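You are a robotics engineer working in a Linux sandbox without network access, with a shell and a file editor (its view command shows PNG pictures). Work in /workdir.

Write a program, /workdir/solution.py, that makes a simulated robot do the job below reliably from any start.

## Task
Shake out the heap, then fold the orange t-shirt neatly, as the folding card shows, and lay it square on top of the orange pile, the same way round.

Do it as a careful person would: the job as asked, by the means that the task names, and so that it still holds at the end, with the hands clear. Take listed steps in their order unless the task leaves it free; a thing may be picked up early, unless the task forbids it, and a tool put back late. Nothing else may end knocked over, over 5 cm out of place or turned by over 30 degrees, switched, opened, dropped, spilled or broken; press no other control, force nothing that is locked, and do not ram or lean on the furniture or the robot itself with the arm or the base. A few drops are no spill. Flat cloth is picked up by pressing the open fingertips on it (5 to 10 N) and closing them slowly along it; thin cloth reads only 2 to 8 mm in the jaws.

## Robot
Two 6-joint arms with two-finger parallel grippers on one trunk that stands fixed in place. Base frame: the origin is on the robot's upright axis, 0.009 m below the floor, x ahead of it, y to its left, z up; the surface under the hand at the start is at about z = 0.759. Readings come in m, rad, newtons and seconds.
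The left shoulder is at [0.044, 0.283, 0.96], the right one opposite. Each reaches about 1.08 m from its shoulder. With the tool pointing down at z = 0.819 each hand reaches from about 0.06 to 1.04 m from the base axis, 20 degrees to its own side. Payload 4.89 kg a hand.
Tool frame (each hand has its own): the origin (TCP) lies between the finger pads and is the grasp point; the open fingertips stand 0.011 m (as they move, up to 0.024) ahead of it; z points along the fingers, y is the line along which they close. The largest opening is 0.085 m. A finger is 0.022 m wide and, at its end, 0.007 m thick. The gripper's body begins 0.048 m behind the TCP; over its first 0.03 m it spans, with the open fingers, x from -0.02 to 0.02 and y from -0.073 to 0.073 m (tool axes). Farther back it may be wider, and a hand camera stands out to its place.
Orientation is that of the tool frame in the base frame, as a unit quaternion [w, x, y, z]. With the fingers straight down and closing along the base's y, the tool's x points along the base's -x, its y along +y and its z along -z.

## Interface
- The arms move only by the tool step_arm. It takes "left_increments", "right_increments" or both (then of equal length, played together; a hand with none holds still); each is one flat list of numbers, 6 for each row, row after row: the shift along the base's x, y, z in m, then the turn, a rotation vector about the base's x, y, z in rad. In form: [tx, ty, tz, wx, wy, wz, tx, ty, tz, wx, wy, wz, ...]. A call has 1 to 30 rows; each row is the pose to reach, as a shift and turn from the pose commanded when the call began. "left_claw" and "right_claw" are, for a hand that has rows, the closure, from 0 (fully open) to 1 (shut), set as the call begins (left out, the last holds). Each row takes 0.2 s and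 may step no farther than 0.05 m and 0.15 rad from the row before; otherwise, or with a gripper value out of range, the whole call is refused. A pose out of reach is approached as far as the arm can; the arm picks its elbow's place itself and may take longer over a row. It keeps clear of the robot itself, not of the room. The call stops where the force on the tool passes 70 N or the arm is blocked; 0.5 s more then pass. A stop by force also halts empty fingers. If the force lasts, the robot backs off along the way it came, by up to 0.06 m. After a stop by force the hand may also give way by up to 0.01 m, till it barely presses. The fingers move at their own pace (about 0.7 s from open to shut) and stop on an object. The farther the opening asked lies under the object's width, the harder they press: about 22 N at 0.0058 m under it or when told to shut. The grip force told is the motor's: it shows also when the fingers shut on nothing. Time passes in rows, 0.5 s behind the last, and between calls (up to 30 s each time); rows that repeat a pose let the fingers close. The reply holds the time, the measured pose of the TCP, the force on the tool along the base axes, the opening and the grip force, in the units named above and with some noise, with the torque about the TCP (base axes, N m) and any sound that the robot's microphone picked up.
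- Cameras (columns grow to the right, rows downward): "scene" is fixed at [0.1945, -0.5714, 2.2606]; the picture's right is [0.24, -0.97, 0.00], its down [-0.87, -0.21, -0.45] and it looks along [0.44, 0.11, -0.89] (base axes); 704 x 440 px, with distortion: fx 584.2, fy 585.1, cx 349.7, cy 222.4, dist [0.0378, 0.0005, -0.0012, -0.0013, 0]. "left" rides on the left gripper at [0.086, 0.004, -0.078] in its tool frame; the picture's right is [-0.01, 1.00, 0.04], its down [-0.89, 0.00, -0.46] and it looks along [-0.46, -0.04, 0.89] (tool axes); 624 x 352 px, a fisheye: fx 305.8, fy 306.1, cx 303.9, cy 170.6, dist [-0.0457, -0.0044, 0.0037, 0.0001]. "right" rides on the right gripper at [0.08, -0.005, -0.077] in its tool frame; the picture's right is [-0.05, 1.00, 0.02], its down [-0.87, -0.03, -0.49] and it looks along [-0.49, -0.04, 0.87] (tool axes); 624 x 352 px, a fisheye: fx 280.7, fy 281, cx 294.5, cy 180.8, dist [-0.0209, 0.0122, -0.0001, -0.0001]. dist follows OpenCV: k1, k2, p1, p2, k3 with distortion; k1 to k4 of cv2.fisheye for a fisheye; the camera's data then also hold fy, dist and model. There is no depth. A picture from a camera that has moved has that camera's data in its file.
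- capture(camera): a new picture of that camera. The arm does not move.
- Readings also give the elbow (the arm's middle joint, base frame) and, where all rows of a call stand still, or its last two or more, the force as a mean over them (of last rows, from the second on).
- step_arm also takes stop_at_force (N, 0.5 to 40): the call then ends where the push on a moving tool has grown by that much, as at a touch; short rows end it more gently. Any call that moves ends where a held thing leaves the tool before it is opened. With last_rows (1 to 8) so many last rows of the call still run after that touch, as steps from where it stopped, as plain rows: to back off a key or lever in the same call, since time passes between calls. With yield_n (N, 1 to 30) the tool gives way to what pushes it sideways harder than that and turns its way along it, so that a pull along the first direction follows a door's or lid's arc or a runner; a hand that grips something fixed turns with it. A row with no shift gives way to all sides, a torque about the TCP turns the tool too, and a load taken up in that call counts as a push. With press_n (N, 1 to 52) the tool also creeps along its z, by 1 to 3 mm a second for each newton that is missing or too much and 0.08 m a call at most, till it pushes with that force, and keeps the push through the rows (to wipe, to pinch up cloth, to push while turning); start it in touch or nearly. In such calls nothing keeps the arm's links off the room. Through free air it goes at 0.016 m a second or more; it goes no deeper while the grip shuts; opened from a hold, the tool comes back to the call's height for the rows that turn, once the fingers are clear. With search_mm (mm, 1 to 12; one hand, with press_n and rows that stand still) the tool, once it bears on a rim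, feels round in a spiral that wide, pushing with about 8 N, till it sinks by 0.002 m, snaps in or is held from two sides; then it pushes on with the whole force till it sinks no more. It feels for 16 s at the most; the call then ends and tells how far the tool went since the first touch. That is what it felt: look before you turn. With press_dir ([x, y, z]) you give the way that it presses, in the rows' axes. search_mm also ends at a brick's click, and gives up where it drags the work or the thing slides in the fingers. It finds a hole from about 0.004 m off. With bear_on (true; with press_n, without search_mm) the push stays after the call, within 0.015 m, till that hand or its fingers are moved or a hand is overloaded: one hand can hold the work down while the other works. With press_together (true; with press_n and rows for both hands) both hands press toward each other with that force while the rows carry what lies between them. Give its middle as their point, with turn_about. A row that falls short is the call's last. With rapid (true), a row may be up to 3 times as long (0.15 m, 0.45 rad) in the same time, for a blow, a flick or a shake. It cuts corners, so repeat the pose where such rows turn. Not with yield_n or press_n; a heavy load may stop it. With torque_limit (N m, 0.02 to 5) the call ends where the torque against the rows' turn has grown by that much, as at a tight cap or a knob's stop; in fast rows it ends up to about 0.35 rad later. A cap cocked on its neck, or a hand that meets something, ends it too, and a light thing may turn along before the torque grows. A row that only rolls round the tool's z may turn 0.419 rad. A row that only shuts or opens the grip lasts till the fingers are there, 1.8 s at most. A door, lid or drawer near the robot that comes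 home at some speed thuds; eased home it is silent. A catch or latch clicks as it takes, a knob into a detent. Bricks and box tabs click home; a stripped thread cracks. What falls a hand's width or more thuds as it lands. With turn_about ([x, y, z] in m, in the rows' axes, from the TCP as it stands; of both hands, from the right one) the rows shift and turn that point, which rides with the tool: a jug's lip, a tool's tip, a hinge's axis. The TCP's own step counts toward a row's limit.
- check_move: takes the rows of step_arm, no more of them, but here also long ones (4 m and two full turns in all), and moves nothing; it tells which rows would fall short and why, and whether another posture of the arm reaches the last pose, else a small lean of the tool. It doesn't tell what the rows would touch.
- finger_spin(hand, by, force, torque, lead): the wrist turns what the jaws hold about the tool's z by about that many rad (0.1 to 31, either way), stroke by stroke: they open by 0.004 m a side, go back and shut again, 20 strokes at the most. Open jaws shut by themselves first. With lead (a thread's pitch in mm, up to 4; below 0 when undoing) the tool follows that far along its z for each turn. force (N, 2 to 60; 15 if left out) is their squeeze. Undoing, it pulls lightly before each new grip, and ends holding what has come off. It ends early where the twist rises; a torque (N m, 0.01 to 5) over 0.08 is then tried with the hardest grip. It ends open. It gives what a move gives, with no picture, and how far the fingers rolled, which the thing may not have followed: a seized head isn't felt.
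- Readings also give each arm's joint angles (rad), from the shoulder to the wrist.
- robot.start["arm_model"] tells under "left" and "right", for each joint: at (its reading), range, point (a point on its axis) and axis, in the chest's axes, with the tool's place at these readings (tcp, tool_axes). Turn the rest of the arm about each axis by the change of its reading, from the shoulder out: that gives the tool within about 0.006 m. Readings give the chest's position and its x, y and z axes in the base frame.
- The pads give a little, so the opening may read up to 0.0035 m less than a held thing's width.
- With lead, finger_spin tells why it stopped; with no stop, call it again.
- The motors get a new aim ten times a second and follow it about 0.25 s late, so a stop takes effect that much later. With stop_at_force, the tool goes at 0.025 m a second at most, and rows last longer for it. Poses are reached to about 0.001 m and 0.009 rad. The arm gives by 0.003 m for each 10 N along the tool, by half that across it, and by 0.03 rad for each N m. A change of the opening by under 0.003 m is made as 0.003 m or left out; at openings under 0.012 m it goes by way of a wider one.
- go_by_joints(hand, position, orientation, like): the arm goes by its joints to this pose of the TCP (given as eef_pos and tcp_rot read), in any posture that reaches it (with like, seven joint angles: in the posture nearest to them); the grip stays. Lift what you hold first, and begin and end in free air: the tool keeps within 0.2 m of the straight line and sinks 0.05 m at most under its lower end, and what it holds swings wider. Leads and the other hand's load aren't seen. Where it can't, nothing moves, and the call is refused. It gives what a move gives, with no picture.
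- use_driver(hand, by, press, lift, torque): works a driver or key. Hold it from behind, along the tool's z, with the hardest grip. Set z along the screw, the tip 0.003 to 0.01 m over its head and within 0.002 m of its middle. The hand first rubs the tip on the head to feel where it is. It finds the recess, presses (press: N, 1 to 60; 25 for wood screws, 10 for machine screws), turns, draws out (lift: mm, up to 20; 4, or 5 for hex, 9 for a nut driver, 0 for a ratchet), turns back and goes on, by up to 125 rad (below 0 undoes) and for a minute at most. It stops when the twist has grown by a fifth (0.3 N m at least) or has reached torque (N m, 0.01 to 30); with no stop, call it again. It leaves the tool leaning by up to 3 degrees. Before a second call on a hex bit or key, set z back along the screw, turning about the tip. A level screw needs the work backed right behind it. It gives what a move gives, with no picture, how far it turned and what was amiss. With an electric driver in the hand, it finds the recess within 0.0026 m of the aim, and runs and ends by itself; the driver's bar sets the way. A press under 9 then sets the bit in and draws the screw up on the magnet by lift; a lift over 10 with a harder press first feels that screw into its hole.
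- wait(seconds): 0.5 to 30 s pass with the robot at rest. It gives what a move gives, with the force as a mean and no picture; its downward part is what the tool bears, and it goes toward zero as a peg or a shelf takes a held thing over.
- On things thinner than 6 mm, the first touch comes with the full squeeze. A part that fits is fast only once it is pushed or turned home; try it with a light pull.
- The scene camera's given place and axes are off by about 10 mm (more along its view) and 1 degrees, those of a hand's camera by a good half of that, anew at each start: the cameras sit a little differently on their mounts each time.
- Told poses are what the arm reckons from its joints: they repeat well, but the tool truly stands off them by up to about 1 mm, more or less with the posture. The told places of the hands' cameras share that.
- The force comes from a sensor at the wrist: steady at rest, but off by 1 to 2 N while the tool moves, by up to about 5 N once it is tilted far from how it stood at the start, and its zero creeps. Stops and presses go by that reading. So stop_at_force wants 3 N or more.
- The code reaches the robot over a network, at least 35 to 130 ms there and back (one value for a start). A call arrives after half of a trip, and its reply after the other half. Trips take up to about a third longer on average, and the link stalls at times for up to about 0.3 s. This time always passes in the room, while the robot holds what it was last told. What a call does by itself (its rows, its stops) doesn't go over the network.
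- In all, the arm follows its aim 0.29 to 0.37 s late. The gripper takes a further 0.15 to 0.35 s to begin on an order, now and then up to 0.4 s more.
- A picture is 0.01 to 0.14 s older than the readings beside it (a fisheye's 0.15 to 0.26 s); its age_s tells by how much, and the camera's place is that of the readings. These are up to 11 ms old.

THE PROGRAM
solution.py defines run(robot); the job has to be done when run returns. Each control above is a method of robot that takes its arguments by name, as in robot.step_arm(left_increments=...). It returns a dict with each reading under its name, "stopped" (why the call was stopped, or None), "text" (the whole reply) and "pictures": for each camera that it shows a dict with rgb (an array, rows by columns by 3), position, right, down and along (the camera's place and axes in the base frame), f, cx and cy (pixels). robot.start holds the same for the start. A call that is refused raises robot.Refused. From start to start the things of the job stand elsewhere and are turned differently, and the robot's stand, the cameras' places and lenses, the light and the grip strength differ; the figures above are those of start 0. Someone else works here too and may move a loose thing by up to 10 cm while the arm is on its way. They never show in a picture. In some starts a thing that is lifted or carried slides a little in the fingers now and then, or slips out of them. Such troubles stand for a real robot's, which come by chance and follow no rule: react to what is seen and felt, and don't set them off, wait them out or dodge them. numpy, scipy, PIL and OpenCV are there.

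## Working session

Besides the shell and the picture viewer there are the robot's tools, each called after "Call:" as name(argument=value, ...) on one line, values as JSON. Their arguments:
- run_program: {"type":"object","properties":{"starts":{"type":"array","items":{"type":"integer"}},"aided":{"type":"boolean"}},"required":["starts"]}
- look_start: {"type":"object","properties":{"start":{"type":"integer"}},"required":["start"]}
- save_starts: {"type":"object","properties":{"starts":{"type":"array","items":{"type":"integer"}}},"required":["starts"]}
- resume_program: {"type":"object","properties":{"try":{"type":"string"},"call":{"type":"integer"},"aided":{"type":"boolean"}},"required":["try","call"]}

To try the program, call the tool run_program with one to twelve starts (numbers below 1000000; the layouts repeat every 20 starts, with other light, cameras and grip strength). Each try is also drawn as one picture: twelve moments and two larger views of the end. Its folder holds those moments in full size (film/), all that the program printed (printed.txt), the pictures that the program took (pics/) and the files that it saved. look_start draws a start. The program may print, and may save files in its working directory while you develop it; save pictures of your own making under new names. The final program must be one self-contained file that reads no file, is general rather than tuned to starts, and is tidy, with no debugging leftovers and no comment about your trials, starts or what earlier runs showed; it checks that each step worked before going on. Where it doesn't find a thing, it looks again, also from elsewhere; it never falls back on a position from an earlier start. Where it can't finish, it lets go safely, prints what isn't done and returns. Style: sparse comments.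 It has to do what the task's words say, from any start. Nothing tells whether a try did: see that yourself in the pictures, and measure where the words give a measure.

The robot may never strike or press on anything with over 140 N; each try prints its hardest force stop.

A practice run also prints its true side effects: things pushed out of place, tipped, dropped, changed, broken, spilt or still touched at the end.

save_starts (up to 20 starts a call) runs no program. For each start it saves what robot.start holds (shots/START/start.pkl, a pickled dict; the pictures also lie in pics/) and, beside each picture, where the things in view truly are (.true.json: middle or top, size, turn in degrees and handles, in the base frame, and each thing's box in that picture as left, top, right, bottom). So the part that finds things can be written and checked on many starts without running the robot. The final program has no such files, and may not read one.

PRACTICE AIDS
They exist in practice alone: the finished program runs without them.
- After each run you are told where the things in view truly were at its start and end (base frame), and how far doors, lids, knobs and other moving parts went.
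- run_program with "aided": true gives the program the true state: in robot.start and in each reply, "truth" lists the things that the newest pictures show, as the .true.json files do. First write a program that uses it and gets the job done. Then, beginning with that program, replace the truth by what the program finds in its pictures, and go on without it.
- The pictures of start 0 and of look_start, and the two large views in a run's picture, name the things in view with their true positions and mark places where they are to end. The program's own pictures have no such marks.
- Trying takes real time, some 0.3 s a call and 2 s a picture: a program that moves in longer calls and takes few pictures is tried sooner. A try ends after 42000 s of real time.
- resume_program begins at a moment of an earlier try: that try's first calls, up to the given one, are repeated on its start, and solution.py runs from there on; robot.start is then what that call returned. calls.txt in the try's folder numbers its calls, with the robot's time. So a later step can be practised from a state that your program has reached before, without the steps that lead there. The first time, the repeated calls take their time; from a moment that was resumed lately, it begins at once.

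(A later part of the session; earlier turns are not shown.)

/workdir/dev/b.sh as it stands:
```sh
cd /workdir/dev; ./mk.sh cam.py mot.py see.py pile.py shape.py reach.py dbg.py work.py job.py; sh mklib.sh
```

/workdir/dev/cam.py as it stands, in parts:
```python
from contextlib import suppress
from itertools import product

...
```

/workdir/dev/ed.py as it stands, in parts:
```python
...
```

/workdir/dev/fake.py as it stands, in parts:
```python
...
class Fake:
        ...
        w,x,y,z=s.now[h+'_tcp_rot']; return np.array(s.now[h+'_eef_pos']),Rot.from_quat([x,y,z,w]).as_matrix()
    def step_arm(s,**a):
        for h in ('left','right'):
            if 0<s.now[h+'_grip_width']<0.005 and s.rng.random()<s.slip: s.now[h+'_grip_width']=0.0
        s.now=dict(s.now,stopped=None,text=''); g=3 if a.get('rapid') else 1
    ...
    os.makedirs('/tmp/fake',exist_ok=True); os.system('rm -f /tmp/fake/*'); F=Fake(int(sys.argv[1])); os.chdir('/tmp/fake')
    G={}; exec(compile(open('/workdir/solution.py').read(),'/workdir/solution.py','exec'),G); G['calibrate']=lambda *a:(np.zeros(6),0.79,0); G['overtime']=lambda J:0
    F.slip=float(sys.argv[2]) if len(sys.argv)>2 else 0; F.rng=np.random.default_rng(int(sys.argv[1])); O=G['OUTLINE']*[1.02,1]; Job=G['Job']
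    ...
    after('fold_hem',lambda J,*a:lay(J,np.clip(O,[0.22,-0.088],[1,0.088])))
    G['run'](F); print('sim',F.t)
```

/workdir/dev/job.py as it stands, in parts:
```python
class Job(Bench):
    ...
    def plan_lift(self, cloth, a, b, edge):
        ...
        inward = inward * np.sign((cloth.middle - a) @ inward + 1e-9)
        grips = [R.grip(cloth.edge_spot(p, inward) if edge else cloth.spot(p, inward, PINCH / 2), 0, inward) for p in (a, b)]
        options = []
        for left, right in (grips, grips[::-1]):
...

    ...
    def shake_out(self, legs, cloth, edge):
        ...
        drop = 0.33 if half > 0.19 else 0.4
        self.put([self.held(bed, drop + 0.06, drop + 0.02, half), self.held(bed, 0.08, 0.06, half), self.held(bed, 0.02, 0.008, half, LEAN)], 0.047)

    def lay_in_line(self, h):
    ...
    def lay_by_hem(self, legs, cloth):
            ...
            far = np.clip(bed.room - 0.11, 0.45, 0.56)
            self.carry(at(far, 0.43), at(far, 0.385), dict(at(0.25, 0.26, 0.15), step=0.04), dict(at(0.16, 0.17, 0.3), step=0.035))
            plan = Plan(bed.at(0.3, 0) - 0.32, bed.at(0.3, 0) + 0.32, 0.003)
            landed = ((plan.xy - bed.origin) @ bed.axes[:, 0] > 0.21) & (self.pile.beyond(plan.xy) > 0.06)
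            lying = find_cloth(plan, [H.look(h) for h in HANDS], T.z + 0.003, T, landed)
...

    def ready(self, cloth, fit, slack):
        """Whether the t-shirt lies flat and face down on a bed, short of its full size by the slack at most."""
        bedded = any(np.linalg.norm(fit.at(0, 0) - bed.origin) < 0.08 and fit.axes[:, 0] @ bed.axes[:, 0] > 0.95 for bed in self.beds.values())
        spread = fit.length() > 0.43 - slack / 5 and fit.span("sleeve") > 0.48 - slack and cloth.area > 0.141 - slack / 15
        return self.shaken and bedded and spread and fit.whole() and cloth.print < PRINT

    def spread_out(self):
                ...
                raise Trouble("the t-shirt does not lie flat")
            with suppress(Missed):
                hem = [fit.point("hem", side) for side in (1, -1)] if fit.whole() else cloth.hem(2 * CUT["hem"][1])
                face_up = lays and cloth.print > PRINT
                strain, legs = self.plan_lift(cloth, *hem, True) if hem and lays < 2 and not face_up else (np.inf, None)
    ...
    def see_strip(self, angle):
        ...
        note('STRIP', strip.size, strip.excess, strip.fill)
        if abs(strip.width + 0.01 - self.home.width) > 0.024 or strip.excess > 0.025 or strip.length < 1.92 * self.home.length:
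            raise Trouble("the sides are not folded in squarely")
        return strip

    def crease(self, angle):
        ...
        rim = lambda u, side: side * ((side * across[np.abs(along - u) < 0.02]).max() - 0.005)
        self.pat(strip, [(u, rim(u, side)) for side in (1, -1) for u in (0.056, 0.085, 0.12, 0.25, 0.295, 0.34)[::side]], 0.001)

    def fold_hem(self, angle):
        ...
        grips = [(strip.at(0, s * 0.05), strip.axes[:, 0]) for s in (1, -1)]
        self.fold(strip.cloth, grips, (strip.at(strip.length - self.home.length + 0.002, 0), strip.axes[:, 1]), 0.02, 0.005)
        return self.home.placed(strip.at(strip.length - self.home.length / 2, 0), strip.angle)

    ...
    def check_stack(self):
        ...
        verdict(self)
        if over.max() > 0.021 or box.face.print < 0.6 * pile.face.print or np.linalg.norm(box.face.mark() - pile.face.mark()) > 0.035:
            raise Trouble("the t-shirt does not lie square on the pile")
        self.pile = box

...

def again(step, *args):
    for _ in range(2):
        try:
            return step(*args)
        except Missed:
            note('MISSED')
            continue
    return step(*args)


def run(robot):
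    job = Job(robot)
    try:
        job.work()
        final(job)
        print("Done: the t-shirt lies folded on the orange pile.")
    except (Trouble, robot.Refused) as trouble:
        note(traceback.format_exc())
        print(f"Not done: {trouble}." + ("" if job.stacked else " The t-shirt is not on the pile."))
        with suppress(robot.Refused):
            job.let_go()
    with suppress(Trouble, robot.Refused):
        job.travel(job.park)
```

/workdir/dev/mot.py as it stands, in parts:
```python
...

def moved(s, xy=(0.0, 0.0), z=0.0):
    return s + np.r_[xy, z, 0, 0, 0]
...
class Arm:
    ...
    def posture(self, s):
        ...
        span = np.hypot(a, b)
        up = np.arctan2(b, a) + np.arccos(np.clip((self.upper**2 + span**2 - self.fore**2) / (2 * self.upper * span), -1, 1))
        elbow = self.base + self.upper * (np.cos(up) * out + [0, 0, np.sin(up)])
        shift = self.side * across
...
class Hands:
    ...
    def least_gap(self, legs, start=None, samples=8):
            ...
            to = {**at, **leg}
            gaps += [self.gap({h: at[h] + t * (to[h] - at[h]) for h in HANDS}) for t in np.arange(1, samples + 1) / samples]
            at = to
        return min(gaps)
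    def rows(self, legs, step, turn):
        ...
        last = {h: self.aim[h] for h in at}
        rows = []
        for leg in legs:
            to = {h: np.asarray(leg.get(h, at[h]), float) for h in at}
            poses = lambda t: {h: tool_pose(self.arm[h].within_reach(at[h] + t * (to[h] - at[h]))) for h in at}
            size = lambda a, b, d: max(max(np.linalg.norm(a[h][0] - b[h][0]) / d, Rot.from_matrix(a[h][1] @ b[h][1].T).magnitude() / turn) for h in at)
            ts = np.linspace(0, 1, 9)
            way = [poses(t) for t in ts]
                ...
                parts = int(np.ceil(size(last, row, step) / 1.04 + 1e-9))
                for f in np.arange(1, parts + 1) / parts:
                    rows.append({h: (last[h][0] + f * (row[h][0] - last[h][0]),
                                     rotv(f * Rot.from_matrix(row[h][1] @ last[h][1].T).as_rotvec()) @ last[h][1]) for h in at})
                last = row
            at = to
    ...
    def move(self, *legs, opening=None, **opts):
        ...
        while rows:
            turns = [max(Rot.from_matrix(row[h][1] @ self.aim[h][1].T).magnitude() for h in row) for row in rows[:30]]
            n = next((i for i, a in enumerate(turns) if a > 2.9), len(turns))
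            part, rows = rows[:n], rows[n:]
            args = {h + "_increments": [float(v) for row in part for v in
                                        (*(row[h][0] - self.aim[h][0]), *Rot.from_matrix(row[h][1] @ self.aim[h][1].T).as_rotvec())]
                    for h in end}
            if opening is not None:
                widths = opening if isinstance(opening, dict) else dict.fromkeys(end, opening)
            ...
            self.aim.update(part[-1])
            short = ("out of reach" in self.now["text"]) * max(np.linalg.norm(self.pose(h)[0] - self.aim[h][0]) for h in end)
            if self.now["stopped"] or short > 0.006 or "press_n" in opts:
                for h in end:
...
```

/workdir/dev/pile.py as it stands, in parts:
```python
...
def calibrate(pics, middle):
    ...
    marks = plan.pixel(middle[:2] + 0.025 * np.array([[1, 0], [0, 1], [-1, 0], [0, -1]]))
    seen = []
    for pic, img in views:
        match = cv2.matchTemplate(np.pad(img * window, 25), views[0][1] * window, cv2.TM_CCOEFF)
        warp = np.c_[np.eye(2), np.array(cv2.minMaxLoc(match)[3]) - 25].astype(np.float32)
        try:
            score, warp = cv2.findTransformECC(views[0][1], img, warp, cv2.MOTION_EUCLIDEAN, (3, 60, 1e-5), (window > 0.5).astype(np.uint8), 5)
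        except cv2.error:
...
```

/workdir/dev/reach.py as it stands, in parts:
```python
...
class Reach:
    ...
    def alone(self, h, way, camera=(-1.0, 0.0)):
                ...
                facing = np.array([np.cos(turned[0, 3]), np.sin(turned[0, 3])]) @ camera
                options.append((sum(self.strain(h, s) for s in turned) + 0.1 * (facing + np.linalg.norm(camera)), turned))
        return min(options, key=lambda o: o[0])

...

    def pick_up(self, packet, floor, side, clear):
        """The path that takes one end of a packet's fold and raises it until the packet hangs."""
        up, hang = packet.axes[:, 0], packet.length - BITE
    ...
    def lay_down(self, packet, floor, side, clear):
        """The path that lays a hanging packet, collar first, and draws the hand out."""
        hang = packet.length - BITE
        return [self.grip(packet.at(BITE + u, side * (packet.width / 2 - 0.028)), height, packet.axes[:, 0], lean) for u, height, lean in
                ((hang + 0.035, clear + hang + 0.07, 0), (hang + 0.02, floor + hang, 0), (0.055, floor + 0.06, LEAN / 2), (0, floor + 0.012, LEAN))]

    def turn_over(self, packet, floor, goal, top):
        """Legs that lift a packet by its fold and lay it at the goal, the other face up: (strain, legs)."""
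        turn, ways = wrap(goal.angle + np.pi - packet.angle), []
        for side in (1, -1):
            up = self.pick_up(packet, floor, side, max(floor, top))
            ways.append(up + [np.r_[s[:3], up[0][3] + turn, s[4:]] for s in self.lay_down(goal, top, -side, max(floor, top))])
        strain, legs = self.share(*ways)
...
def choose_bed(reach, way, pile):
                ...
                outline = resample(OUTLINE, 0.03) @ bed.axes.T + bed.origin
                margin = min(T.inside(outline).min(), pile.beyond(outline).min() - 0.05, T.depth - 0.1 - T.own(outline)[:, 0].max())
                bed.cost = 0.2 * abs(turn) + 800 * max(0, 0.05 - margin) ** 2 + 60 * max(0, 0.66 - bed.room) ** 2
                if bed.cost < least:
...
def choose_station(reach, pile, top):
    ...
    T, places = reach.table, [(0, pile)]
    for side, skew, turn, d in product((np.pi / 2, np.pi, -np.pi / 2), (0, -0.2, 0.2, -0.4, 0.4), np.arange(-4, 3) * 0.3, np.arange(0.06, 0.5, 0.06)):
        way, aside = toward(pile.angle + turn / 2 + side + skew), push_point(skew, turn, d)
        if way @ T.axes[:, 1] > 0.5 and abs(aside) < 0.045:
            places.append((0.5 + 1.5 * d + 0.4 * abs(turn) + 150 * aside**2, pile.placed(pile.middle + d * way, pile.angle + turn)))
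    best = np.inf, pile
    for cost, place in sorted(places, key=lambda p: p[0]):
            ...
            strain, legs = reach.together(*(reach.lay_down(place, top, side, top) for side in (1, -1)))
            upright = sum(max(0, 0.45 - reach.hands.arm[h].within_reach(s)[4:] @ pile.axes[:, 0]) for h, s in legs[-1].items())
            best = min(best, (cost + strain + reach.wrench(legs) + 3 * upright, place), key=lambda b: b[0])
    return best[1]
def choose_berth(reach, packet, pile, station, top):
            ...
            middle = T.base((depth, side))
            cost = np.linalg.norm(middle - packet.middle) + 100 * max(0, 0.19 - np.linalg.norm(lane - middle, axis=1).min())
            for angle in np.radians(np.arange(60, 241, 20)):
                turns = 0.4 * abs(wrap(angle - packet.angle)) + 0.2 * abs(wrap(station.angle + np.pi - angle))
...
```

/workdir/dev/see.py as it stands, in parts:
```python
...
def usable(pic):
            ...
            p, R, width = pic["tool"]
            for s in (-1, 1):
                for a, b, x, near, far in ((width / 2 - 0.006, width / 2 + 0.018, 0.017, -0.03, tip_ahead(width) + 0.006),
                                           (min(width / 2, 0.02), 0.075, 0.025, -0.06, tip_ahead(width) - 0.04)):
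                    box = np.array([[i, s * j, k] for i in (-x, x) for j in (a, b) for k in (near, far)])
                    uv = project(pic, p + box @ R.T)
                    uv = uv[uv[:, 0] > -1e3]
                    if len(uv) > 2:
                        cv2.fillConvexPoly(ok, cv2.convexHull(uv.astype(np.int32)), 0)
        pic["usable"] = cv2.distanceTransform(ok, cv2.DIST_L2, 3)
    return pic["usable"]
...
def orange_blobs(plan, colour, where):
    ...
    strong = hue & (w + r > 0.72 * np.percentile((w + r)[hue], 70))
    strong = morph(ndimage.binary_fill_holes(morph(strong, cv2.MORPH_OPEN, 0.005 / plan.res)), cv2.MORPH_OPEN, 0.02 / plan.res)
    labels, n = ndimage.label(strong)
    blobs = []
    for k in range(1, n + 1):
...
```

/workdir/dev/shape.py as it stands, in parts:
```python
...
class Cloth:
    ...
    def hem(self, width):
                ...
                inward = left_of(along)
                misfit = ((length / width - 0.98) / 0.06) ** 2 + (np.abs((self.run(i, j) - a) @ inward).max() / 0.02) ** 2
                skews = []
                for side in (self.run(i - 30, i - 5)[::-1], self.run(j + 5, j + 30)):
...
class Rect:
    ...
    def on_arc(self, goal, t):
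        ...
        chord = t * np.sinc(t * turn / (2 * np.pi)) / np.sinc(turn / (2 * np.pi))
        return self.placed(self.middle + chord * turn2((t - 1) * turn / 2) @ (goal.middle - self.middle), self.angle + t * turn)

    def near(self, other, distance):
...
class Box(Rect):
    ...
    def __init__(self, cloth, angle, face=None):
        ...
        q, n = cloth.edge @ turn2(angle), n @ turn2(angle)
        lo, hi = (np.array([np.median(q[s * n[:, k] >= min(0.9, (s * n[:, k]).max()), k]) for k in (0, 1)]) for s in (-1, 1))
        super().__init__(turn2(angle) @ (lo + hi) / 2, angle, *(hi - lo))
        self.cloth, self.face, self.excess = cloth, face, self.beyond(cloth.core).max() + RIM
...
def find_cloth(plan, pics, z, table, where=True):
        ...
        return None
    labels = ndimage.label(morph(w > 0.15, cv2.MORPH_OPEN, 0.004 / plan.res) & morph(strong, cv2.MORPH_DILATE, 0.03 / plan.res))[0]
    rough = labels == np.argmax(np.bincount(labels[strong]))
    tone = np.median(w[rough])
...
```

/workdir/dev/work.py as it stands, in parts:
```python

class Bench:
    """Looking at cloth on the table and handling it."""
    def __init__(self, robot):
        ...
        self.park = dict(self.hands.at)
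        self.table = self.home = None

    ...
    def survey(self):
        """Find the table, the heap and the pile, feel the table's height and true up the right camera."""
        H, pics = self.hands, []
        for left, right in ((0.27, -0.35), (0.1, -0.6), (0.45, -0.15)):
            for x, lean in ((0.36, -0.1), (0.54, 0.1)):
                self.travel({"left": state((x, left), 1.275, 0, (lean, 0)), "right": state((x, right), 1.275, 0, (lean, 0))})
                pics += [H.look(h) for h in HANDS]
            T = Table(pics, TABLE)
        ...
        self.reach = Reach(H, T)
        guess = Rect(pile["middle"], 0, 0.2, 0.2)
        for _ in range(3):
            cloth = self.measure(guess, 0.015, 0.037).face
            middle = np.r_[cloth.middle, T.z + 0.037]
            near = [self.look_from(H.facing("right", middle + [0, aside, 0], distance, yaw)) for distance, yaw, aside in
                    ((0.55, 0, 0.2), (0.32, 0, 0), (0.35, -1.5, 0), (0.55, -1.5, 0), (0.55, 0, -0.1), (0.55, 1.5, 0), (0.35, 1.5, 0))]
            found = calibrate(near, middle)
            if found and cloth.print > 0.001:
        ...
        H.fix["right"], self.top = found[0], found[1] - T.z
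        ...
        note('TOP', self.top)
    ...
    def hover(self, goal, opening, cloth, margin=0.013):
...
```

```bash
cd /workdir/dev && cp ../solution.py /tmp/before.py && mkdir -p /tmp/src_before && cp cam.py mot.py see.py pile.py shape.py reach.py work.py job.py /tmp/src_before/ && python3 - <<'E'
from ed import *
sub('fake.py',"    def step_arm(s,**a):\n","    def step_arm(s,**a):\n        s.log.update(repr(sorted((k,np.round(v,6).tolist()) for k,v in a.items())).replace('-0.0,','0.0,').replace('-0.0]','0.0]').encode())\n",
"s.t=0\n","s.t=0; import hashlib; s.log=hashlib.md5()\n","print('sim',F.t)","print('sim',round(F.t),F.log.hexdigest()[:8])",
"open('/workdir/solution.py').read(),'/workdir/solution.py'","open(os.environ.get('SOL','/workdir/solution.py')).read(),os.environ.get('SOL','/workdir/solution.py')")

sub('cam.py','from contextlib import suppress\n','''"""Shake out the orange t-shirt, fold it as the card shows and lay it on the orange pile.

The hand cameras find the table, the heap and the pile. Both hands shake the heap out, hang it by its hem and lay it
face down, fold the sides and the hem in, and turn the packet over onto the pile. Where both hands cannot reach the
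pile, it is slid nearer for that and pushed back to its place afterwards.
"""
from contextlib import suppress
''')
sub('mot.py',
'''        up = np.arctan2(b, a) + np.arccos(np.clip((self.upper**2 + span**2 - self.fore**2) / (2 * self.upper * span), -1, 1))
''','''        bend = (self.upper**2 + span**2 - self.fore**2) / (2 * self.upper * span)
        up = np.arctan2(b, a) + np.arccos(np.clip(bend, -1, 1))
''',
'''            gaps += [self.gap({h: at[h] + t * (to[h] - at[h]) for h in HANDS}) for t in np.arange(1, samples + 1) / samples]
''','''            for t in np.arange(1, samples + 1) / samples:
                gaps.append(self.gap({h: at[h] + t * (to[h] - at[h]) for h in HANDS}))
''',
'''def moved(s,''','''def change(a, b):
    """The shift and the turn that lead from one tool pose to another."""
    return np.array([b[0] - a[0], Rot.from_matrix(b[1] @ a[1].T).as_rotvec()])


def between(a, b, t):
    shift, turn = t * change(a, b)
    return a[0] + shift, rotv(turn) @ a[1]


def moved(s,''',
'''            size = lambda a, b, d: max(max(np.linalg.norm(a[h][0] - b[h][0]) / d, Rot.from_matrix(a[h][1] @ b[h][1].T).magnitude() / turn) for h in at)
''','',
'''        rows = []
        for leg in legs:''','''        size = lambda a, b, d: max((np.linalg.norm(change(a[h], b[h]), axis=1) / (d, turn)).max() for h in a)
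        rows = []
        for leg in legs:''',
'''                for f in np.arange(1, parts + 1) / parts:
                    rows.append({h: (last[h][0] + f * (row[h][0] - last[h][0]),
                                     rotv(f * Rot.from_matrix(row[h][1] @ last[h][1].T).as_rotvec()) @ last[h][1]) for h in at})
''','''                rows += [{h: between(last[h], row[h], f) for h in at} for f in np.arange(1, parts + 1) / parts]
''',
'''            turns = [max(Rot.from_matrix(row[h][1] @ self.aim[h][1].T).magnitude() for h in row) for row in rows[:30]]
''','''            turns = [max(np.linalg.norm(change(self.aim[h], row[h])[1]) for h in row) for row in rows[:30]]
''',
'''            args = {h + "_increments": [float(v) for row in part for v in
                                        (*(row[h][0] - self.aim[h][0]), *Rot.from_matrix(row[h][1] @ self.aim[h][1].T).as_rotvec())]
                    for h in end}
''','''            args = {h + "_increments": np.ravel([change(self.aim[h], row[h]) for row in part]).tolist() for h in end}
''',
'''            short = ("out of reach" in self.now["text"]) * max(np.linalg.norm(self.pose(h)[0] - self.aim[h][0]) for h in end)
''','''            short = 0.0
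            if "out of reach" in self.now["text"]:
                short = max(np.linalg.norm(self.pose(h)[0] - self.aim[h][0]) for h in end)
''')
sub('see.py',
'''            for s in (-1, 1):
                for a, b, x, near, far in ((width / 2 - 0.006, width / 2 + 0.018, 0.017, -0.03, tip_ahead(width) + 0.006),
                                           (min(width / 2, 0.02), 0.075, 0.025, -0.06, tip_ahead(width) - 0.04)):
                    box = np.array([[i, s * j, k] for i in (-x, x) for j in (a, b) for k in (near, far)])
                    uv = project(pic, p + box @ R.T)
                    uv = uv[uv[:, 0] > -1e3]
                    if len(uv) > 2:
                        cv2.fillConvexPoly(ok, cv2.convexHull(uv.astype(np.int32)), 0)
''','''            finger = width / 2 - 0.006, width / 2 + 0.018, 0.017, -0.03, tip_ahead(width) + 0.006
            knuckle = min(width / 2, 0.02), 0.075, 0.025, -0.06, tip_ahead(width) - 0.04
            for s, (a, b, x, near, far) in product((-1, 1), (finger, knuckle)):
                uv = project(pic, p + np.array(list(product((-x, x), (s * a, s * b), (near, far)))) @ R.T)
                uv = uv[uv[:, 0] > -1e3]
                if len(uv) > 2:
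                    cv2.fillConvexPoly(ok, cv2.convexHull(uv.astype(np.int32)), 0)
''',
'''    strong = morph(ndimage.binary_fill_holes(morph(strong, cv2.MORPH_OPEN, 0.005 / plan.res)), cv2.MORPH_OPEN, 0.02 / plan.res)
    labels, n = ndimage.label(strong)
''','''    strong = ndimage.binary_fill_holes(morph(strong, cv2.MORPH_OPEN, 0.005 / plan.res))
    labels, n = ndimage.label(morph(strong, cv2.MORPH_OPEN, 0.02 / plan.res))
''')
sub('pile.py',
'''    seen = []
''','''    model, inside, seen = views[0][1], (window > 0.5).astype(np.uint8), []
''','views[0][1] * window, cv2','model * window, cv2',
'cv2.findTransformECC(views[0][1], img, warp, cv2.MOTION_EUCLIDEAN, (3, 60, 1e-5), (window > 0.5).astype(np.uint8), 5)',
'cv2.findTransformECC(model, img, warp, cv2.MOTION_EUCLIDEAN, (3, 60, 1e-5), inside, 5)')
sub('shape.py',
'''                misfit = ((length / width - 0.98) / 0.06) ** 2 + (np.abs((self.run(i, j) - a) @ inward).max() / 0.02) ** 2
''','''                bulge = np.abs((self.run(i, j) - a) @ inward).max()
                misfit = ((length / width - 0.98) / 0.06) ** 2 + (bulge / 0.02) ** 2
''',
'''        return self.placed(self.middle + chord * turn2((t - 1) * turn / 2) @ (goal.middle - self.middle), self.angle + t * turn)
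''','''        way = chord * turn2((t - 1) * turn / 2) @ (goal.middle - self.middle)
        return self.placed(self.middle + way, self.angle + t * turn)
''',
'''        lo, hi = (np.array([np.median(q[s * n[:, k] >= min(0.9, (s * n[:, k]).max()), k]) for k in (0, 1)]) for s in (-1, 1))
''','''        side = lambda k, s: np.median(q[s * n[:, k] >= min(0.9, (s * n[:, k]).max()), k])
        lo, hi = (np.array([side(0, s), side(1, s)]) for s in (-1, 1))
''',
'''    labels = ndimage.label(morph(w > 0.15, cv2.MORPH_OPEN, 0.004 / plan.res) & morph(strong, cv2.MORPH_DILATE, 0.03 / plan.res))[0]
''','''    weak = morph(w > 0.15, cv2.MORPH_OPEN, 0.004 / plan.res)
    labels = ndimage.label(weak & morph(strong, cv2.MORPH_DILATE, 0.03 / plan.res))[0]
''')
sub('reach.py',
'''                options.append((sum(self.strain(h, s) for s in turned) + 0.1 * (facing + np.linalg.norm(camera)), turned))
''','''                strain = sum(self.strain(h, s) for s in turned)
                options.append((strain + 0.1 * (facing + np.linalg.norm(camera)), turned))
''',
'''        hang = packet.length - BITE
        return [self.grip(packet.at(BITE + u, side * (packet.width / 2 - 0.028)), height, packet.axes[:, 0], lean) for u, height, lean in
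                ((hang + 0.035, clear + hang + 0.07, 0), (hang + 0.02, floor + hang, 0), (0.055, floor + 0.06, LEAN / 2), (0, floor + 0.012, LEAN))]
''','''        hang, v = packet.length - BITE, side * (packet.width / 2 - 0.028)
        way = ((hang + 0.035, clear + hang + 0.07, 0), (hang + 0.02, floor + hang, 0),
               (0.055, floor + 0.06, LEAN / 2), (0, floor + 0.012, LEAN))
        return [self.grip(packet.at(BITE + u, v), height, packet.axes[:, 0], lean) for u, height, lean in way]
''',
'''        turn, ways = wrap(goal.angle + np.pi - packet.angle), []
''','''        turn, clear, ways = wrap(goal.angle + np.pi - packet.angle), max(floor, top), []
''','side, max(floor, top))\n','side, clear)\n','-side, max(floor, top))])','-side, clear)])',
'''                margin = min(T.inside(outline).min(), pile.beyond(outline).min() - 0.05, T.depth - 0.1 - T.own(outline)[:, 0].max())
''','''                to_wall = T.depth - T.own(outline)[:, 0].max()
                margin = min(T.inside(outline).min(), pile.beyond(outline).min() - 0.05, to_wall - 0.1)
''',
'''    for side, skew, turn, d in product((np.pi / 2, np.pi, -np.pi / 2), (0, -0.2, 0.2, -0.4, 0.4), np.arange(-4, 3) * 0.3, np.arange(0.06, 0.5, 0.06)):
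''','''    sides, skews = (np.pi / 2, np.pi, -np.pi / 2), (0, -0.2, 0.2, -0.4, 0.4)
    for side, skew, turn, d in product(sides, skews, np.arange(-4, 3) * 0.3, np.arange(0.06, 0.5, 0.06)):
''',
'''            places.append((0.5 + 1.5 * d + 0.4 * abs(turn) + 150 * aside**2, pile.placed(pile.middle + d * way, pile.angle + turn)))
''','''            cost = 0.5 + 1.5 * d + 0.4 * abs(turn) + 150 * aside**2
            places.append((cost, pile.placed(pile.middle + d * way, pile.angle + turn)))
''',
'''            upright = sum(max(0, 0.45 - reach.hands.arm[h].within_reach(s)[4:] @ pile.axes[:, 0]) for h, s in legs[-1].items())
''','''            leans = [reach.hands.arm[h].within_reach(s)[4:] @ pile.axes[:, 0] for h, s in legs[-1].items()]
            upright = sum(max(0, 0.45 - lean) for lean in leans)
''',
'''            cost = np.linalg.norm(middle - packet.middle) + 100 * max(0, 0.19 - np.linalg.norm(lane - middle, axis=1).min())
''','''            in_lane = max(0, 0.19 - np.linalg.norm(lane - middle, axis=1).min())
            cost = np.linalg.norm(middle - packet.middle) + 100 * in_lane
''')
sub('work.py',
'''                self.travel({"left": state((x, left), 1.275, 0, (lean, 0)), "right": state((x, right), 1.275, 0, (lean, 0))})
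''','''                self.travel({h: state((x, y), 1.275, 0, (lean, 0)) for h, y in zip(HANDS, ys)})
''','for left, right in ((0.27','for ys in ((0.27',
'''            near = [self.look_from(H.facing("right", middle + [0, aside, 0], distance, yaw)) for distance, yaw, aside in
                    ((0.55, 0, 0.2), (0.32, 0, 0), (0.35, -1.5, 0), (0.55, -1.5, 0), (0.55, 0, -0.1), (0.55, 1.5, 0), (0.35, 1.5, 0))]
''','''            near = [self.look_from(H.facing("right", middle + [0, aside, 0], far, yaw)) for far, yaw, aside in views]
''',
'''        guess = Rect(pile["middle"], 0, 0.2, 0.2)
''','''        self.study_pile(Rect(pile["middle"], 0, 0.2, 0.2))

    def study_pile(self, guess):
        """True up the right camera on the pile's print, then measure the pile and which way round it lies."""
        H, T = self.hands, self.table
        views = ((0.55, 0, 0.2), (0.32, 0, 0), (0.35, -1.5, 0), (0.55, -1.5, 0),
                 (0.55, 0, -0.1), (0.55, 1.5, 0), (0.35, 1.5, 0))
''',
'''"""Find the table, the heap and the pile, feel the table's height and true up the right camera."""''','''"""Find the table, the heap and the pile, and feel the table's height."""''',
'''        pickle.dump(dict(pics=slim(pics), calib=slim(near), z=T.z, pile=middle, table=vars(T)), open('survey.pkl', 'wb'))
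''','''        pickle.dump(dict(calib=slim(near), z=T.z, pile=middle, table=vars(T)), open('survey.pkl', 'wb'))
''',
'''        places = [{**self.park, **{h: moved(s, d * aside[h], z) for h, s in goal.items()}} for z, d in product((0.13, 0.08), (0, 0.03, 0.06))]
''','''        places = [{**self.park, **{h: moved(s, d * aside[h], z) for h, s in goal.items()}}
                  for z, d in product((0.13, 0.08), (0, 0.03, 0.06))]
''',
'''{h: left_of(toward(s[3])) * np.sign((cloth.middle - s[:2]) @ left_of(toward(s[3]))) for h, s in grips.items()}''','''{h: jaw_line(s, cloth.middle - s[:2]) for h, s in grips.items()}''',
'''{h: left_of(toward(s[3])) * np.sign((s[:2] - legs[-2][h][:2]) @ left_of(toward(s[3]))) for h, s in last.items()}''','''{h: jaw_line(s, s[:2] - legs[-2][h][:2]) for h, s in last.items()}''',
'''class Bench:''','''def jaw_line(s, way):
    """The line along which the jaws close, pointing roughly the given way."""
    line = left_of(toward(s[3]))
    return line * np.sign(way @ line)


class Bench:''',
'''        path = self.reach.alone("right", [moved(path[0], -0.05 * box.axes @ inward), *path, moved(path[-1], -0.04 * goal.axes @ inward)])[1]
''','''        path = [moved(path[0], -0.05 * box.axes @ inward), *path, moved(path[-1], -0.04 * goal.axes @ inward)]
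        path = self.reach.alone("right", path)[1]
''',
'self.table = self.home = None','self.table = self.reach = self.around = self.pile = self.home = self.top = None')
sub('job.py',
'''        grips = [R.grip(cloth.edge_spot(p, inward) if edge else cloth.spot(p, inward, PINCH / 2), 0, inward) for p in (a, b)]
''','''        spots = [cloth.edge_spot(p, inward) if edge else cloth.spot(p, inward, PINCH / 2) for p in (a, b)]
        grips = [R.grip(spot, 0, inward) for spot in spots]
''',
'''        self.put([self.held(bed, drop + 0.06, drop + 0.02, half), self.held(bed, 0.08, 0.06, half), self.held(bed, 0.02, 0.008, half, LEAN)], 0.047)
''','''        way = (drop + 0.06, drop + 0.02, 0), (0.08, 0.06, 0), (0.02, 0.008, LEAN)
        self.put([self.held(bed, u, height, half, lean) for u, height, lean in way], 0.047)
''',
'''            self.carry(at(far, 0.43), at(far, 0.385), dict(at(0.25, 0.26, 0.15), step=0.04), dict(at(0.16, 0.17, 0.3), step=0.035))
''','''            self.carry(at(far, 0.43), at(far, 0.385),
                       dict(at(0.25, 0.26, 0.15), step=0.04), dict(at(0.16, 0.17, 0.3), step=0.035))
''',
''' > 0.95 for bed in self.beds.values())
''',''' > 0.95
                     for bed in self.beds.values())
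''',
'''        spread = fit.length() > 0.43 - slack / 5 and fit.span("sleeve") > 0.48 - slack and cloth.area > 0.141 - slack / 15
        return self.shaken and bedded and spread and fit.whole() and cloth.print < PRINT
''','''        lack = max(0.48 - fit.span("sleeve"), 5 * (0.43 - fit.length()), 15 * (0.141 - cloth.area))
        return self.shaken and bedded and lack < slack and fit.whole() and cloth.print < PRINT
''',
'''        if abs(strip.width + 0.01 - self.home.width) > 0.024 or strip.excess > 0.025 or strip.length < 1.92 * self.home.length:
''','''        sized = abs(strip.width + 0.01 - self.home.width) < 0.024 and strip.length > 1.92 * self.home.length
        if not sized or strip.excess > 0.025:
''',
'''        self.pat(strip, [(u, rim(u, side)) for side in (1, -1) for u in (0.056, 0.085, 0.12, 0.25, 0.295, 0.34)[::side]], 0.001)
''','''        us = 0.056, 0.085, 0.12, 0.25, 0.295, 0.34
        self.pat(strip, [(u, rim(u, side)) for side in (1, -1) for u in us[::side]], 0.001)
''',
'''        self.fold(strip.cloth, grips, (strip.at(strip.length - self.home.length + 0.002, 0), strip.axes[:, 1]), 0.02, 0.005)
''','''        line = strip.at(strip.length - self.home.length + 0.002, 0), strip.axes[:, 1]
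        self.fold(strip.cloth, grips, line, 0.02, 0.005)
''',
'''        with suppress(Missed):
            self.pat(self.pile, [(u, side * 0.055) for side in (1, -1) for u in (0.07, 0.125)[::side]], self.top + 0.008)
''','''        with suppress(Missed):
            self.pat(self.pile, [(0.07, 0.055), (0.125, 0.055), (0.125, -0.055), (0.07, -0.055)], self.top + 0.008)
''',
'''        if over.max() > 0.021 or box.face.print < 0.6 * pile.face.print or np.linalg.norm(box.face.mark() - pile.face.mark()) > 0.035:
''','''        print_off = np.linalg.norm(box.face.mark() - pile.face.mark())
        if over.max() > 0.021 or box.face.print < 0.6 * pile.face.print or print_off > 0.035:
''')
E
python3 tidy.py v; nproc
for a in "0" "4 0.01" "7" "12 0.02" "15" "18 0.005"; do for s in /tmp/before.py /workdir/solution.py; do BAD=0.3 SOL=$s python3 fake.py $a 2>&1 | tail -2 | tr '\n' ' '; echo; done; done
```

```text
1565 lines; 0 over 120
2
    result = getattr(arr, method)(*args, **kwds) numpy._core._exceptions._UFuncOutputCastingError: Cannot cast ufunc 'multiply' output from dtype('float64') to dtype('bool') with casting rule 'same_kind' 
    result = getattr(arr, method)(*args, **kwds) numpy._core._exceptions._UFuncOutputCastingError: Cannot cast ufunc 'multiply' output from dtype('float64') to dtype('bool') with casting rule 'same_kind' 
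    result = getattr(arr, method)(*args, **kwds) numpy._core._exceptions._UFuncOutputCastingError: Cannot cast ufunc 'multiply' output from dtype('float64') to dtype('bool') with casting rule 'same_kind' 
    result = getattr(arr, method)(*args, **kwds) numpy._core._exceptions._UFuncOutputCastingError: Cannot cast ufunc 'multiply' output from dtype('float64') to dtype('bool') with casting rule 'same_kind' 
    result = getattr(arr, method)(*args, **kwds) numpy._core._exceptions._UFuncOutputCastingError: Cannot cast ufunc 'multiply' output from dtype('float64') to dtype('bool') with casting rule 'same_kind' 
    result = getattr(arr, method)(*args, **kwds) numpy._core._exceptions._UFuncOutputCastingError: Cannot cast ufunc 'multiply' output from dtype('float64') to dtype('bool') with casting rule 'same_kind' 
    result = getattr(arr, method)(*args, **kwds) numpy._core._exceptions._UFuncOutputCastingError: Cannot cast ufunc 'multiply' output from dtype('float64') to dtype('bool') with casting rule 'same_kind' 
    result = getattr(arr, method)(*args, **kwds) numpy._core._exceptions._UFuncOutputCastingError: Cannot cast ufunc 'multiply' output from dtype('float64') to dtype('bool') with casting rule 'same_kind' 
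    result = getattr(arr, method)(*args, **kwds) numpy._core._exceptions._UFuncOutputCastingError: Cannot cast ufunc 'multiply' output from dtype('float64') to dtype('bool') with casting rule 'same_kind' 
    result = getattr(arr, method)(*args, **kwds) numpy._core._exceptions._UFuncOutputCastingError: Cannot cast ufunc 'multiply' output from dtype('float64') to dtype('bool') with casting rule 'same_kind' 
    result = getattr(arr, method)(*args, **kwds) numpy._core._exceptions._UFuncOutputCastingError: Cannot cast ufunc 'multiply' output from dtype('float64') to dtype('bool') with casting rule 'same_kind' 
    result = getattr(arr, method)(*args, **kwds) numpy._core._exceptions._UFuncOutputCastingError: Cannot cast ufunc 'multiply' output from dtype('float64') to dtype('bool') with casting rule 'same_kind' 
```

```bash
cd /workdir/dev && sed -i 's/np.round(v,6).tolist()/np.round(np.array(v,float),6).tolist()/' fake.py
for a in "0" "4 0.01" "7" "12 0.02" "15" "18 0.005"; do for s in /tmp/before.py /workdir/solution.py; do (BAD=0.3 SOL=$s python3 fake.py $a 2>&1 | tail -2 | tr '\n' ' '; echo) & done; wait; done
```

```text
Done: the t-shirt lies folded on the orange pile. sim 383 a48e7701 
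Done: the t-shirt lies folded on the orange pile. sim 383 a48e7701 
Done: the t-shirt lies folded on the orange pile. sim 1657 17439909 
Done: the t-shirt lies folded on the orange pile. sim 1657 17439909 
Done: the t-shirt lies folded on the orange pile. sim 396 a0537881 
Done: the t-shirt lies folded on the orange pile. sim 396 a0537881 
Done: the t-shirt lies folded on the orange pile. sim 627 a755207f 
Done: the t-shirt lies folded on the orange pile. sim 627 a755207f 
Done: the t-shirt lies folded on the orange pile. sim 329 782e3f98 
Done: the t-shirt lies folded on the orange pile. sim 329 782e3f98 
Done: the t-shirt lies folded on the orange pile. sim 1809 5e7e1c6e 
Done: the t-shirt lies folded on the orange pile. sim 1809 5e7e1c6e 
```

```bash
cd /workdir/dev && python3 - <<'E'
from ed import *
span('job.py','def again(',None,'''def again(step, *args):
    for _ in range(2):
        with suppress(Missed):
            return step(*args)
        note('MISSED')
    return step(*args)


def run(robot):
    job = Job(robot)
    try:
        job.work()
        final(job)
        print("Done: the t-shirt lies folded on the orange pile.")
    except Exception as trouble:
        note(traceback.format_exc())
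        print(f"Not done: {trouble}.")
        if not job.stacked:
            print("The t-shirt is not on the pile.")
        if job.pile and not job.pile.near(job.home, 0.05):
            print("The pile is not back in its place.")
        with suppress(robot.Refused):
            job.let_go()
    with suppress(Trouble, robot.Refused):
        job.travel(job.park)
''')
E
python3 tidy.py v; python3 fake.py 8 | tail -2; grep -n "truth\|note\|pickle\|open(\|#" ../solution.py; cp ../solution.py /workdir/dev/tidy_026.txt
```

```text
1567 lines; 0 over 120
Done: the t-shirt lies folded on the orange pile.
sim 347 bf11d50c
522:# Half the outline of a flat t-shirt: (up from the hem, out from the middle).
```

Call:
run_program(starts=[120,121,122,123,124,125,126,127,128,129,130,131])

```text
start 120: the program ran to its end; ended at 429 s after 234 calls; force stops 0; side effects: none; picture: runs/026_start120/film.png
truly, at the start (base frame, m): orange t-shirt middle [0.8, -0.05, 0.791], its own corners (two of the hem, then the upper outer ends) [[0.872, -0.017, 0.761], [0.807, -0.051, 0.761], [0.718, 0.024, 0.76], [0.879, -0.102, 0.76]], the middle of its top edge [0.713, -0.06, 0.764], 20% lying open
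truly, at the end (base frame, m): orange t-shirt middle [0.638, -0.564, 0.806], its own corners (two of the hem, then the upper outer ends) [[0.715, -0.611, 0.807], [0.672, -0.644, 0.809], [0.683, -0.541, 0.805], [0.614, -0.636, 0.807]], the middle of its top edge [0.716, -0.655, 0.799], 27% lying open; folded orange t-shirt middle [0.645, -0.567, 0.785]; folded orange t-shirt middle [0.647, -0.57, 0.768]
truly, parts that move: light switch rocker turns from -7 (shut) to 7 (open) degrees: 7 at the start, 7 to 7 on the way, 7 at the end; door lever turns from 0 (shut) to 40 (open) degrees: -0 at the start, -0 to -0 on the way, -0 at the end
Done: the t-shirt lies folded on the orange pile.

start 121: the program ran to its end; ended at 416 s after 219 calls; force stops 0; side effects: none; picture: runs/026_start121/film.png
truly, at the start (base frame, m): orange t-shirt middle [0.742, 0.011, 0.79], its own corners (two of the hem, then the upper outer ends) [[0.82, -0.002, 0.76], [0.748, 0.006, 0.76], [0.716, 0.118, 0.759], [0.778, -0.076, 0.759]], the middle of its top edge [0.666, 0.052, 0.763], 20% lying open
truly, at the end (base frame, m): orange t-shirt middle [0.427, -0.502, 0.806], its own corners (two of the hem, then the upper outer ends) [[0.521, -0.474, 0.808], [0.524, -0.524, 0.811], [0.453, -0.446, 0.802], [0.467, -0.573, 0.812]], the middle of its top edge [0.542, -0.499, 0.802], 26% lying open; folded orange t-shirt middle [0.444, -0.502, 0.786]; folded orange t-shirt middle [0.444, -0.503, 0.767]
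truly, parts that move: light switch rocker turns from -7 (shut) to 7 (open) degrees: 7 at the start, 7 to 7 on the way, 7 at the end; door lever turns from 0 (shut) to 40 (open) degrees: -0 at the start, -0 to -0 on the way, -0 at the end
Done: the t-shirt lies folded on the orange pile.

start 122: the program ran to its end; ended at 448 s after 245 calls; force stops 0; side effects: none; picture: runs/026_start122/film.png
truly, at the start (base frame, m): orange t-shirt middle [0.776, -0.144, 0.781], its own corners (two of the hem, then the upper outer ends) [[0.855, -0.15, 0.751], [0.782, -0.148, 0.75], [0.74, -0.039, 0.75], [0.82, -0.227, 0.75]], the middle of its top edge [0.696, -0.11, 0.754], 21% lying open; folded orange t-shirt middle [0.554, -0.667, 0.779]; folded orange t-shirt middle [0.554, -0.667, 0.759]
truly, at the end (base frame, m): orange t-shirt middle [0.547, -0.649, 0.797], its own corners (two of the hem, then the upper outer ends) [[0.666, -0.661, 0.793], [0.601, -0.72, 0.805], [0.617, -0.639, 0.798], [0.547, -0.715, 0.802]], the middle of its top edge [0.637, -0.714, 0.791], 26% lying open; folded orange t-shirt middle [0.552, -0.657, 0.776]; folded orange t-shirt middle [0.553, -0.659, 0.758]
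truly, parts that move: light switch rocker turns from -7 (shut) to 7 (open) degrees: 7 at the start, 7 to 7 on the way, 7 at the end; door lever turns from 0 (shut) to 40 (open) degrees: -0 at the start, -0 to -0 on the way, -0 at the end
Done: the t-shirt lies folded on the orange pile.

start 123: the program ran to its end; ended at 448 s after 245 calls; force stops 0; side effects: none; picture: runs/026_start123/film.png
truly, at the start (base frame, m): orange t-shirt middle [0.722, 0.014, 0.785], its own corners (two of the hem, then the upper outer ends) [[0.801, 0.004, 0.755], [0.728, 0.009, 0.755], [0.692, 0.12, 0.755], [0.762, -0.072, 0.755]], the middle of its top edge [0.644, 0.051, 0.759], 20% lying open
truly, at the end (base frame, m): orange t-shirt middle [0.503, -0.565, 0.8], its own corners (two of the hem, then the upper outer ends) [[0.574, -0.493, 0.799], [0.588, -0.546, 0.808], [0.514, -0.505, 0.795], [0.556, -0.615, 0.807]], the middle of its top edge [0.605, -0.51, 0.796], 26% lying open; folded orange t-shirt middle [0.518, -0.563, 0.779]; folded orange t-shirt middle [0.519, -0.564, 0.762]
truly, parts that move: light switch rocker turns from -7 (shut) to 7 (open) degrees: 7 at the start, 7 to 7 on the way, 7 at the end; door lever turns from 0 (shut) to 40 (open) degrees: -0 at the start, -0 to -0 on the way, -0 at the end
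Done: the t-shirt lies folded on the orange pile.

start 124: the program ran to its end; ended at 652 s after 335 calls; force stops 0; side effects: none; picture: runs/026_start124/film.png
truly, at the start (base frame, m): orange t-shirt middle [0.737, 0.188, 0.773], its own corners (two of the hem, then the upper outer ends) [[0.816, 0.179, 0.743], [0.743, 0.183, 0.743], [0.705, 0.294, 0.743], [0.778, 0.103, 0.743]], the middle of its top edge [0.658, 0.225, 0.747], 20% lying open; door lever middle [1.052, 0.513, 1.012], turned to -0.0 degrees (shut 0.0, open 40.0)
truly, at the end (base frame, m): orange t-shirt middle [0.376, -0.426, 0.788], its own corners (two of the hem, then the upper outer ends) [[0.48, -0.401, 0.791], [0.48, -0.472, 0.786], [0.416, -0.36, 0.784], [0.387, -0.484, 0.791]], the middle of its top edge [0.491, -0.436, 0.789], 25% lying open; folded orange t-shirt middle [0.394, -0.433, 0.768]; folded orange t-shirt middle [0.394, -0.435, 0.75]
truly, parts that move: door lever turns from 0 (shut) to 40 (open) degrees: -0 at the start, -0 to -0 on the way, -0 at the end; light switch rocker turns from -7 (shut) to 7 (open) degrees: 7 at the start, 7 to 7 on the way, 7 at the end
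Done: the t-shirt lies folded on the orange pile.

start 125: the program ran to its end; ended at 446 s after 235 calls; force stops 0; side effects: none; picture: runs/026_start125/film.png
truly, at the start (base frame, m): orange t-shirt middle [0.744, -0.053, 0.784], its own corners (two of the hem, then the upper outer ends) [[0.822, -0.07, 0.754], [0.75, -0.058, 0.754], [0.723, 0.055, 0.753], [0.776, -0.142, 0.753]], the middle of its top edge [0.67, -0.008, 0.757], 21% lying open; light switch rocker middle [0.991, -0.043, 1.195], turned to 7.0 degrees (shut -7.0, open 7.0)
truly, at the end (base frame, m): orange t-shirt middle [0.433, -0.603, 0.798], its own corners (two of the hem, then the upper outer ends) [[0.515, -0.554, 0.793], [0.525, -0.612, 0.803], [0.454, -0.556, 0.794], [0.478, -0.645, 0.805]], the middle of its top edge [0.552, -0.586, 0.795], 27% lying open; folded orange t-shirt middle [0.448, -0.602, 0.779]; folded orange t-shirt middle [0.449, -0.603, 0.761]
truly, parts that move: light switch rocker turns from -7 (shut) to 7 (open) degrees: 7 at the start, 7 to 7 on the way, 7 at the end; door lever turns from 0 (shut) to 40 (open) degrees: -0 at the start, -0 to -0 on the way, -0 at the end
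Done: the t-shirt lies folded on the orange pile.

start 126: the program ran to its end; ended at 454 s after 236 calls; force stops 0; side effects: none; picture: runs/026_start126/film.png
truly, at the start (base frame, m): orange t-shirt middle [0.809, -0.059, 0.774], its own corners (two of the hem, then the upper outer ends) [[0.887, -0.049, 0.743], [0.816, -0.062, 0.743], [0.753, 0.036, 0.743], [0.869, -0.132, 0.743]], the middle of its top edge [0.724, -0.042, 0.747], 21% lying open; door lever middle [1.062, 0.355, 1.013], turned to -0.0 degrees (shut 0.0, open 40.0)
truly, at the end (base frame, m): orange t-shirt middle [0.432, -0.623, 0.789], its own corners (two of the hem, then the upper outer ends) [[0.525, -0.585, 0.796], [0.538, -0.643, 0.787], [0.466, -0.577, 0.789], [0.46, -0.672, 0.791]], the middle of its top edge [0.546, -0.598, 0.788], 26% lying open; folded orange t-shirt middle [0.45, -0.619, 0.769]; folded orange t-shirt middle [0.45, -0.62, 0.751]
truly, parts that move: door lever turns from 0 (shut) to 40 (open) degrees: -0 at the start, -0 to -0 on the way, -0 at the end; light switch rocker turns from -7 (shut) to 7 (open) degrees: 7 at the start, 7 to 7 on the way, 7 at the end
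Done: the t-shirt lies folded on the orange pile.

start 127: the program ran to its end; ended at 466 s after 249 calls; force stops 0; side effects: none; picture: runs/026_start127/film.png
truly, at the start (base frame, m): orange t-shirt middle [0.864, -0.165, 0.772], its own corners (two of the hem, then the upper outer ends) [[0.939, -0.19, 0.741], [0.869, -0.171, 0.741], [0.855, -0.055, 0.741], [0.886, -0.256, 0.741]], the middle of its top edge [0.794, -0.112, 0.745], 20% lying open
truly, at the end (base frame, m): orange t-shirt middle [0.57, -0.701, 0.788], its own corners (two of the hem, then the upper outer ends) [[0.638, -0.636, 0.79], [0.66, -0.694, 0.784], [0.587, -0.639, 0.787], [0.629, -0.735, 0.788]], the middle of its top edge [0.681, -0.648, 0.782], 28% lying open; folded orange t-shirt middle [0.582, -0.692, 0.767]; folded orange t-shirt middle [0.583, -0.693, 0.749]
truly, parts that move: light switch rocker turns from -7 (shut) to 7 (open) degrees: 7 at the start, 7 to 7 on the way, 7 at the end; door lever turns from 0 (shut) to 40 (open) degrees: -0 at the start, -0 to -0 on the way, -0 at the end
Done: the t-shirt lies folded on the orange pile.

start 128: the program ran to its end; ended at 468 s after 255 calls; force stops 0; side effects: none; picture: runs/026_start128/film.png
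truly, at the start (base frame, m): orange t-shirt middle [0.706, 0.231, 0.79], its own corners (two of the hem, then the upper outer ends) [[0.785, 0.223, 0.759], [0.712, 0.226, 0.759], [0.673, 0.336, 0.759], [0.748, 0.147, 0.759]], the middle of its top edge [0.627, 0.267, 0.763], 20% lying open
truly, at the end (base frame, m): orange t-shirt middle [0.397, -0.389, 0.806], its own corners (two of the hem, then the upper outer ends) [[0.476, -0.326, 0.806], [0.469, -0.405, 0.807], [0.425, -0.318, 0.807], [0.442, -0.418, 0.812]], the middle of its top edge [0.498, -0.344, 0.8], 26% lying open; folded orange t-shirt middle [0.412, -0.384, 0.785]; folded orange t-shirt middle [0.413, -0.386, 0.767]; red drape middle [0.399, -0.644, 0.777], its own corners [[0.366, -0.629, 0.759], [0.322, -0.698, 0.775], [0.473, -0.701, 0.759], [0.42, -0.555, 0.759]], 28% lying open
truly, parts that move: light switch rocker turns from -7 (shut) to 7 (open) degrees: 7 at the start, 7 to 7 on the way, 7 at the end; door lever turns from 0 (shut) to 40 (open) degrees: -0 at the start, -0 to -0 on the way, -0 at the end
Done: the t-shirt lies folded on the orange pile.

start 129: the program ran to its end; ended at 458 s after 256 calls; force stops 0; side effects: none; picture: runs/026_start129/film.png
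truly, at the start (base frame, m): orange t-shirt middle [0.713, 0.055, 0.789], its own corners (two of the hem, then the upper outer ends) [[0.789, 0.033, 0.759], [0.718, 0.049, 0.759], [0.699, 0.164, 0.759], [0.739, -0.036, 0.759]], the middle of its top edge [0.642, 0.104, 0.763], 21% lying open; folded orange t-shirt middle [0.477, -0.478, 0.787]; folded orange t-shirt middle [0.477, -0.478, 0.767]
truly, at the end (base frame, m): orange t-shirt middle [0.468, -0.483, 0.804], its own corners (two of the hem, then the upper outer ends) [[0.526, -0.419, 0.797], [0.557, -0.481, 0.8], [0.473, -0.424, 0.805], [0.533, -0.535, 0.818]], the middle of its top edge [0.575, -0.433, 0.799], 27% lying open; folded orange t-shirt middle [0.471, -0.481, 0.783]; folded orange t-shirt middle [0.472, -0.482, 0.766]
truly, parts that move: light switch rocker turns from -7 (shut) to 7 (open) degrees: 7 at the start, 7 to 7 on the way, 7 at the end; door lever turns from 0 (shut) to 40 (open) degrees: -0 at the start, -0 to -0 on the way, -0 at the end
Done: the t-shirt lies folded on the orange pile.

start 130: the program ran to its end; ended at 486 s after 249 calls; force stops 0; side effects: none; picture: runs/026_start130/film.png
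truly, at the start (base frame, m): orange t-shirt middle [0.773, -0.133, 0.787], its own corners (two of the hem, then the upper outer ends) [[0.849, -0.158, 0.757], [0.778, -0.139, 0.757], [0.765, -0.023, 0.757], [0.795, -0.224, 0.757]], the middle of its top edge [0.704, -0.08, 0.761], 21% lying open; folded orange t-shirt middle [0.512, -0.65, 0.786]; folded orange t-shirt middle [0.512, -0.65, 0.766]
truly, at the end (base frame, m): orange t-shirt middle [0.495, -0.635, 0.803], its own corners (two of the hem, then the upper outer ends) [[0.591, -0.654, 0.8], [0.568, -0.697, 0.8], [0.542, -0.599, 0.798], [0.507, -0.714, 0.809]], the middle of its top edge [0.605, -0.682, 0.798], 26% lying open; folded orange t-shirt middle [0.507, -0.642, 0.783]; folded orange t-shirt middle [0.507, -0.644, 0.764]
truly, parts that move: light switch rocker turns from -7 (shut) to 7 (open) degrees: 7 at the start, 7 to 7 on the way, 7 at the end; door lever turns from 0 (shut) to 40 (open) degrees: -0 at the start, -0 to -0 on the way, -0 at the end
Done: the t-shirt lies folded on the orange pile.

start 131: the program ran to its end; ended at 449 s after 232 calls; force stops 0; side effects: none; picture: runs/026_start131/film.png
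truly, at the start (base frame, m): orange t-shirt middle [0.749, -0.07, 0.781], its own corners (two of the hem, then the upper outer ends) [[0.824, -0.044, 0.75], [0.757, -0.072, 0.75], [0.675, 0.011, 0.75], [0.823, -0.129, 0.75]], the middle of its top edge [0.663, -0.072, 0.754], 20% lying open
truly, at the end (base frame, m): orange t-shirt middle [0.52, -0.595, 0.796], its own corners (two of the hem, then the upper outer ends) [[0.624, -0.58, 0.798], [0.609, -0.635, 0.798], [0.551, -0.551, 0.792], [0.542, -0.658, 0.797]], the middle of its top edge [0.632, -0.593, 0.795], 25% lying open; folded orange t-shirt middle [0.528, -0.6, 0.775]; folded orange t-shirt middle [0.529, -0.602, 0.757]
truly, parts that move: light switch rocker turns from -7 (shut) to 7 (open) degrees: 7 at the start, 7 to 7 on the way, 7 at the end; door lever turns from 0 (shut) to 40 (open) degrees: -0 at the start, -0 to -0 on the way, -0 at the end
Done: the t-shirt lies folded on the orange pile.
```

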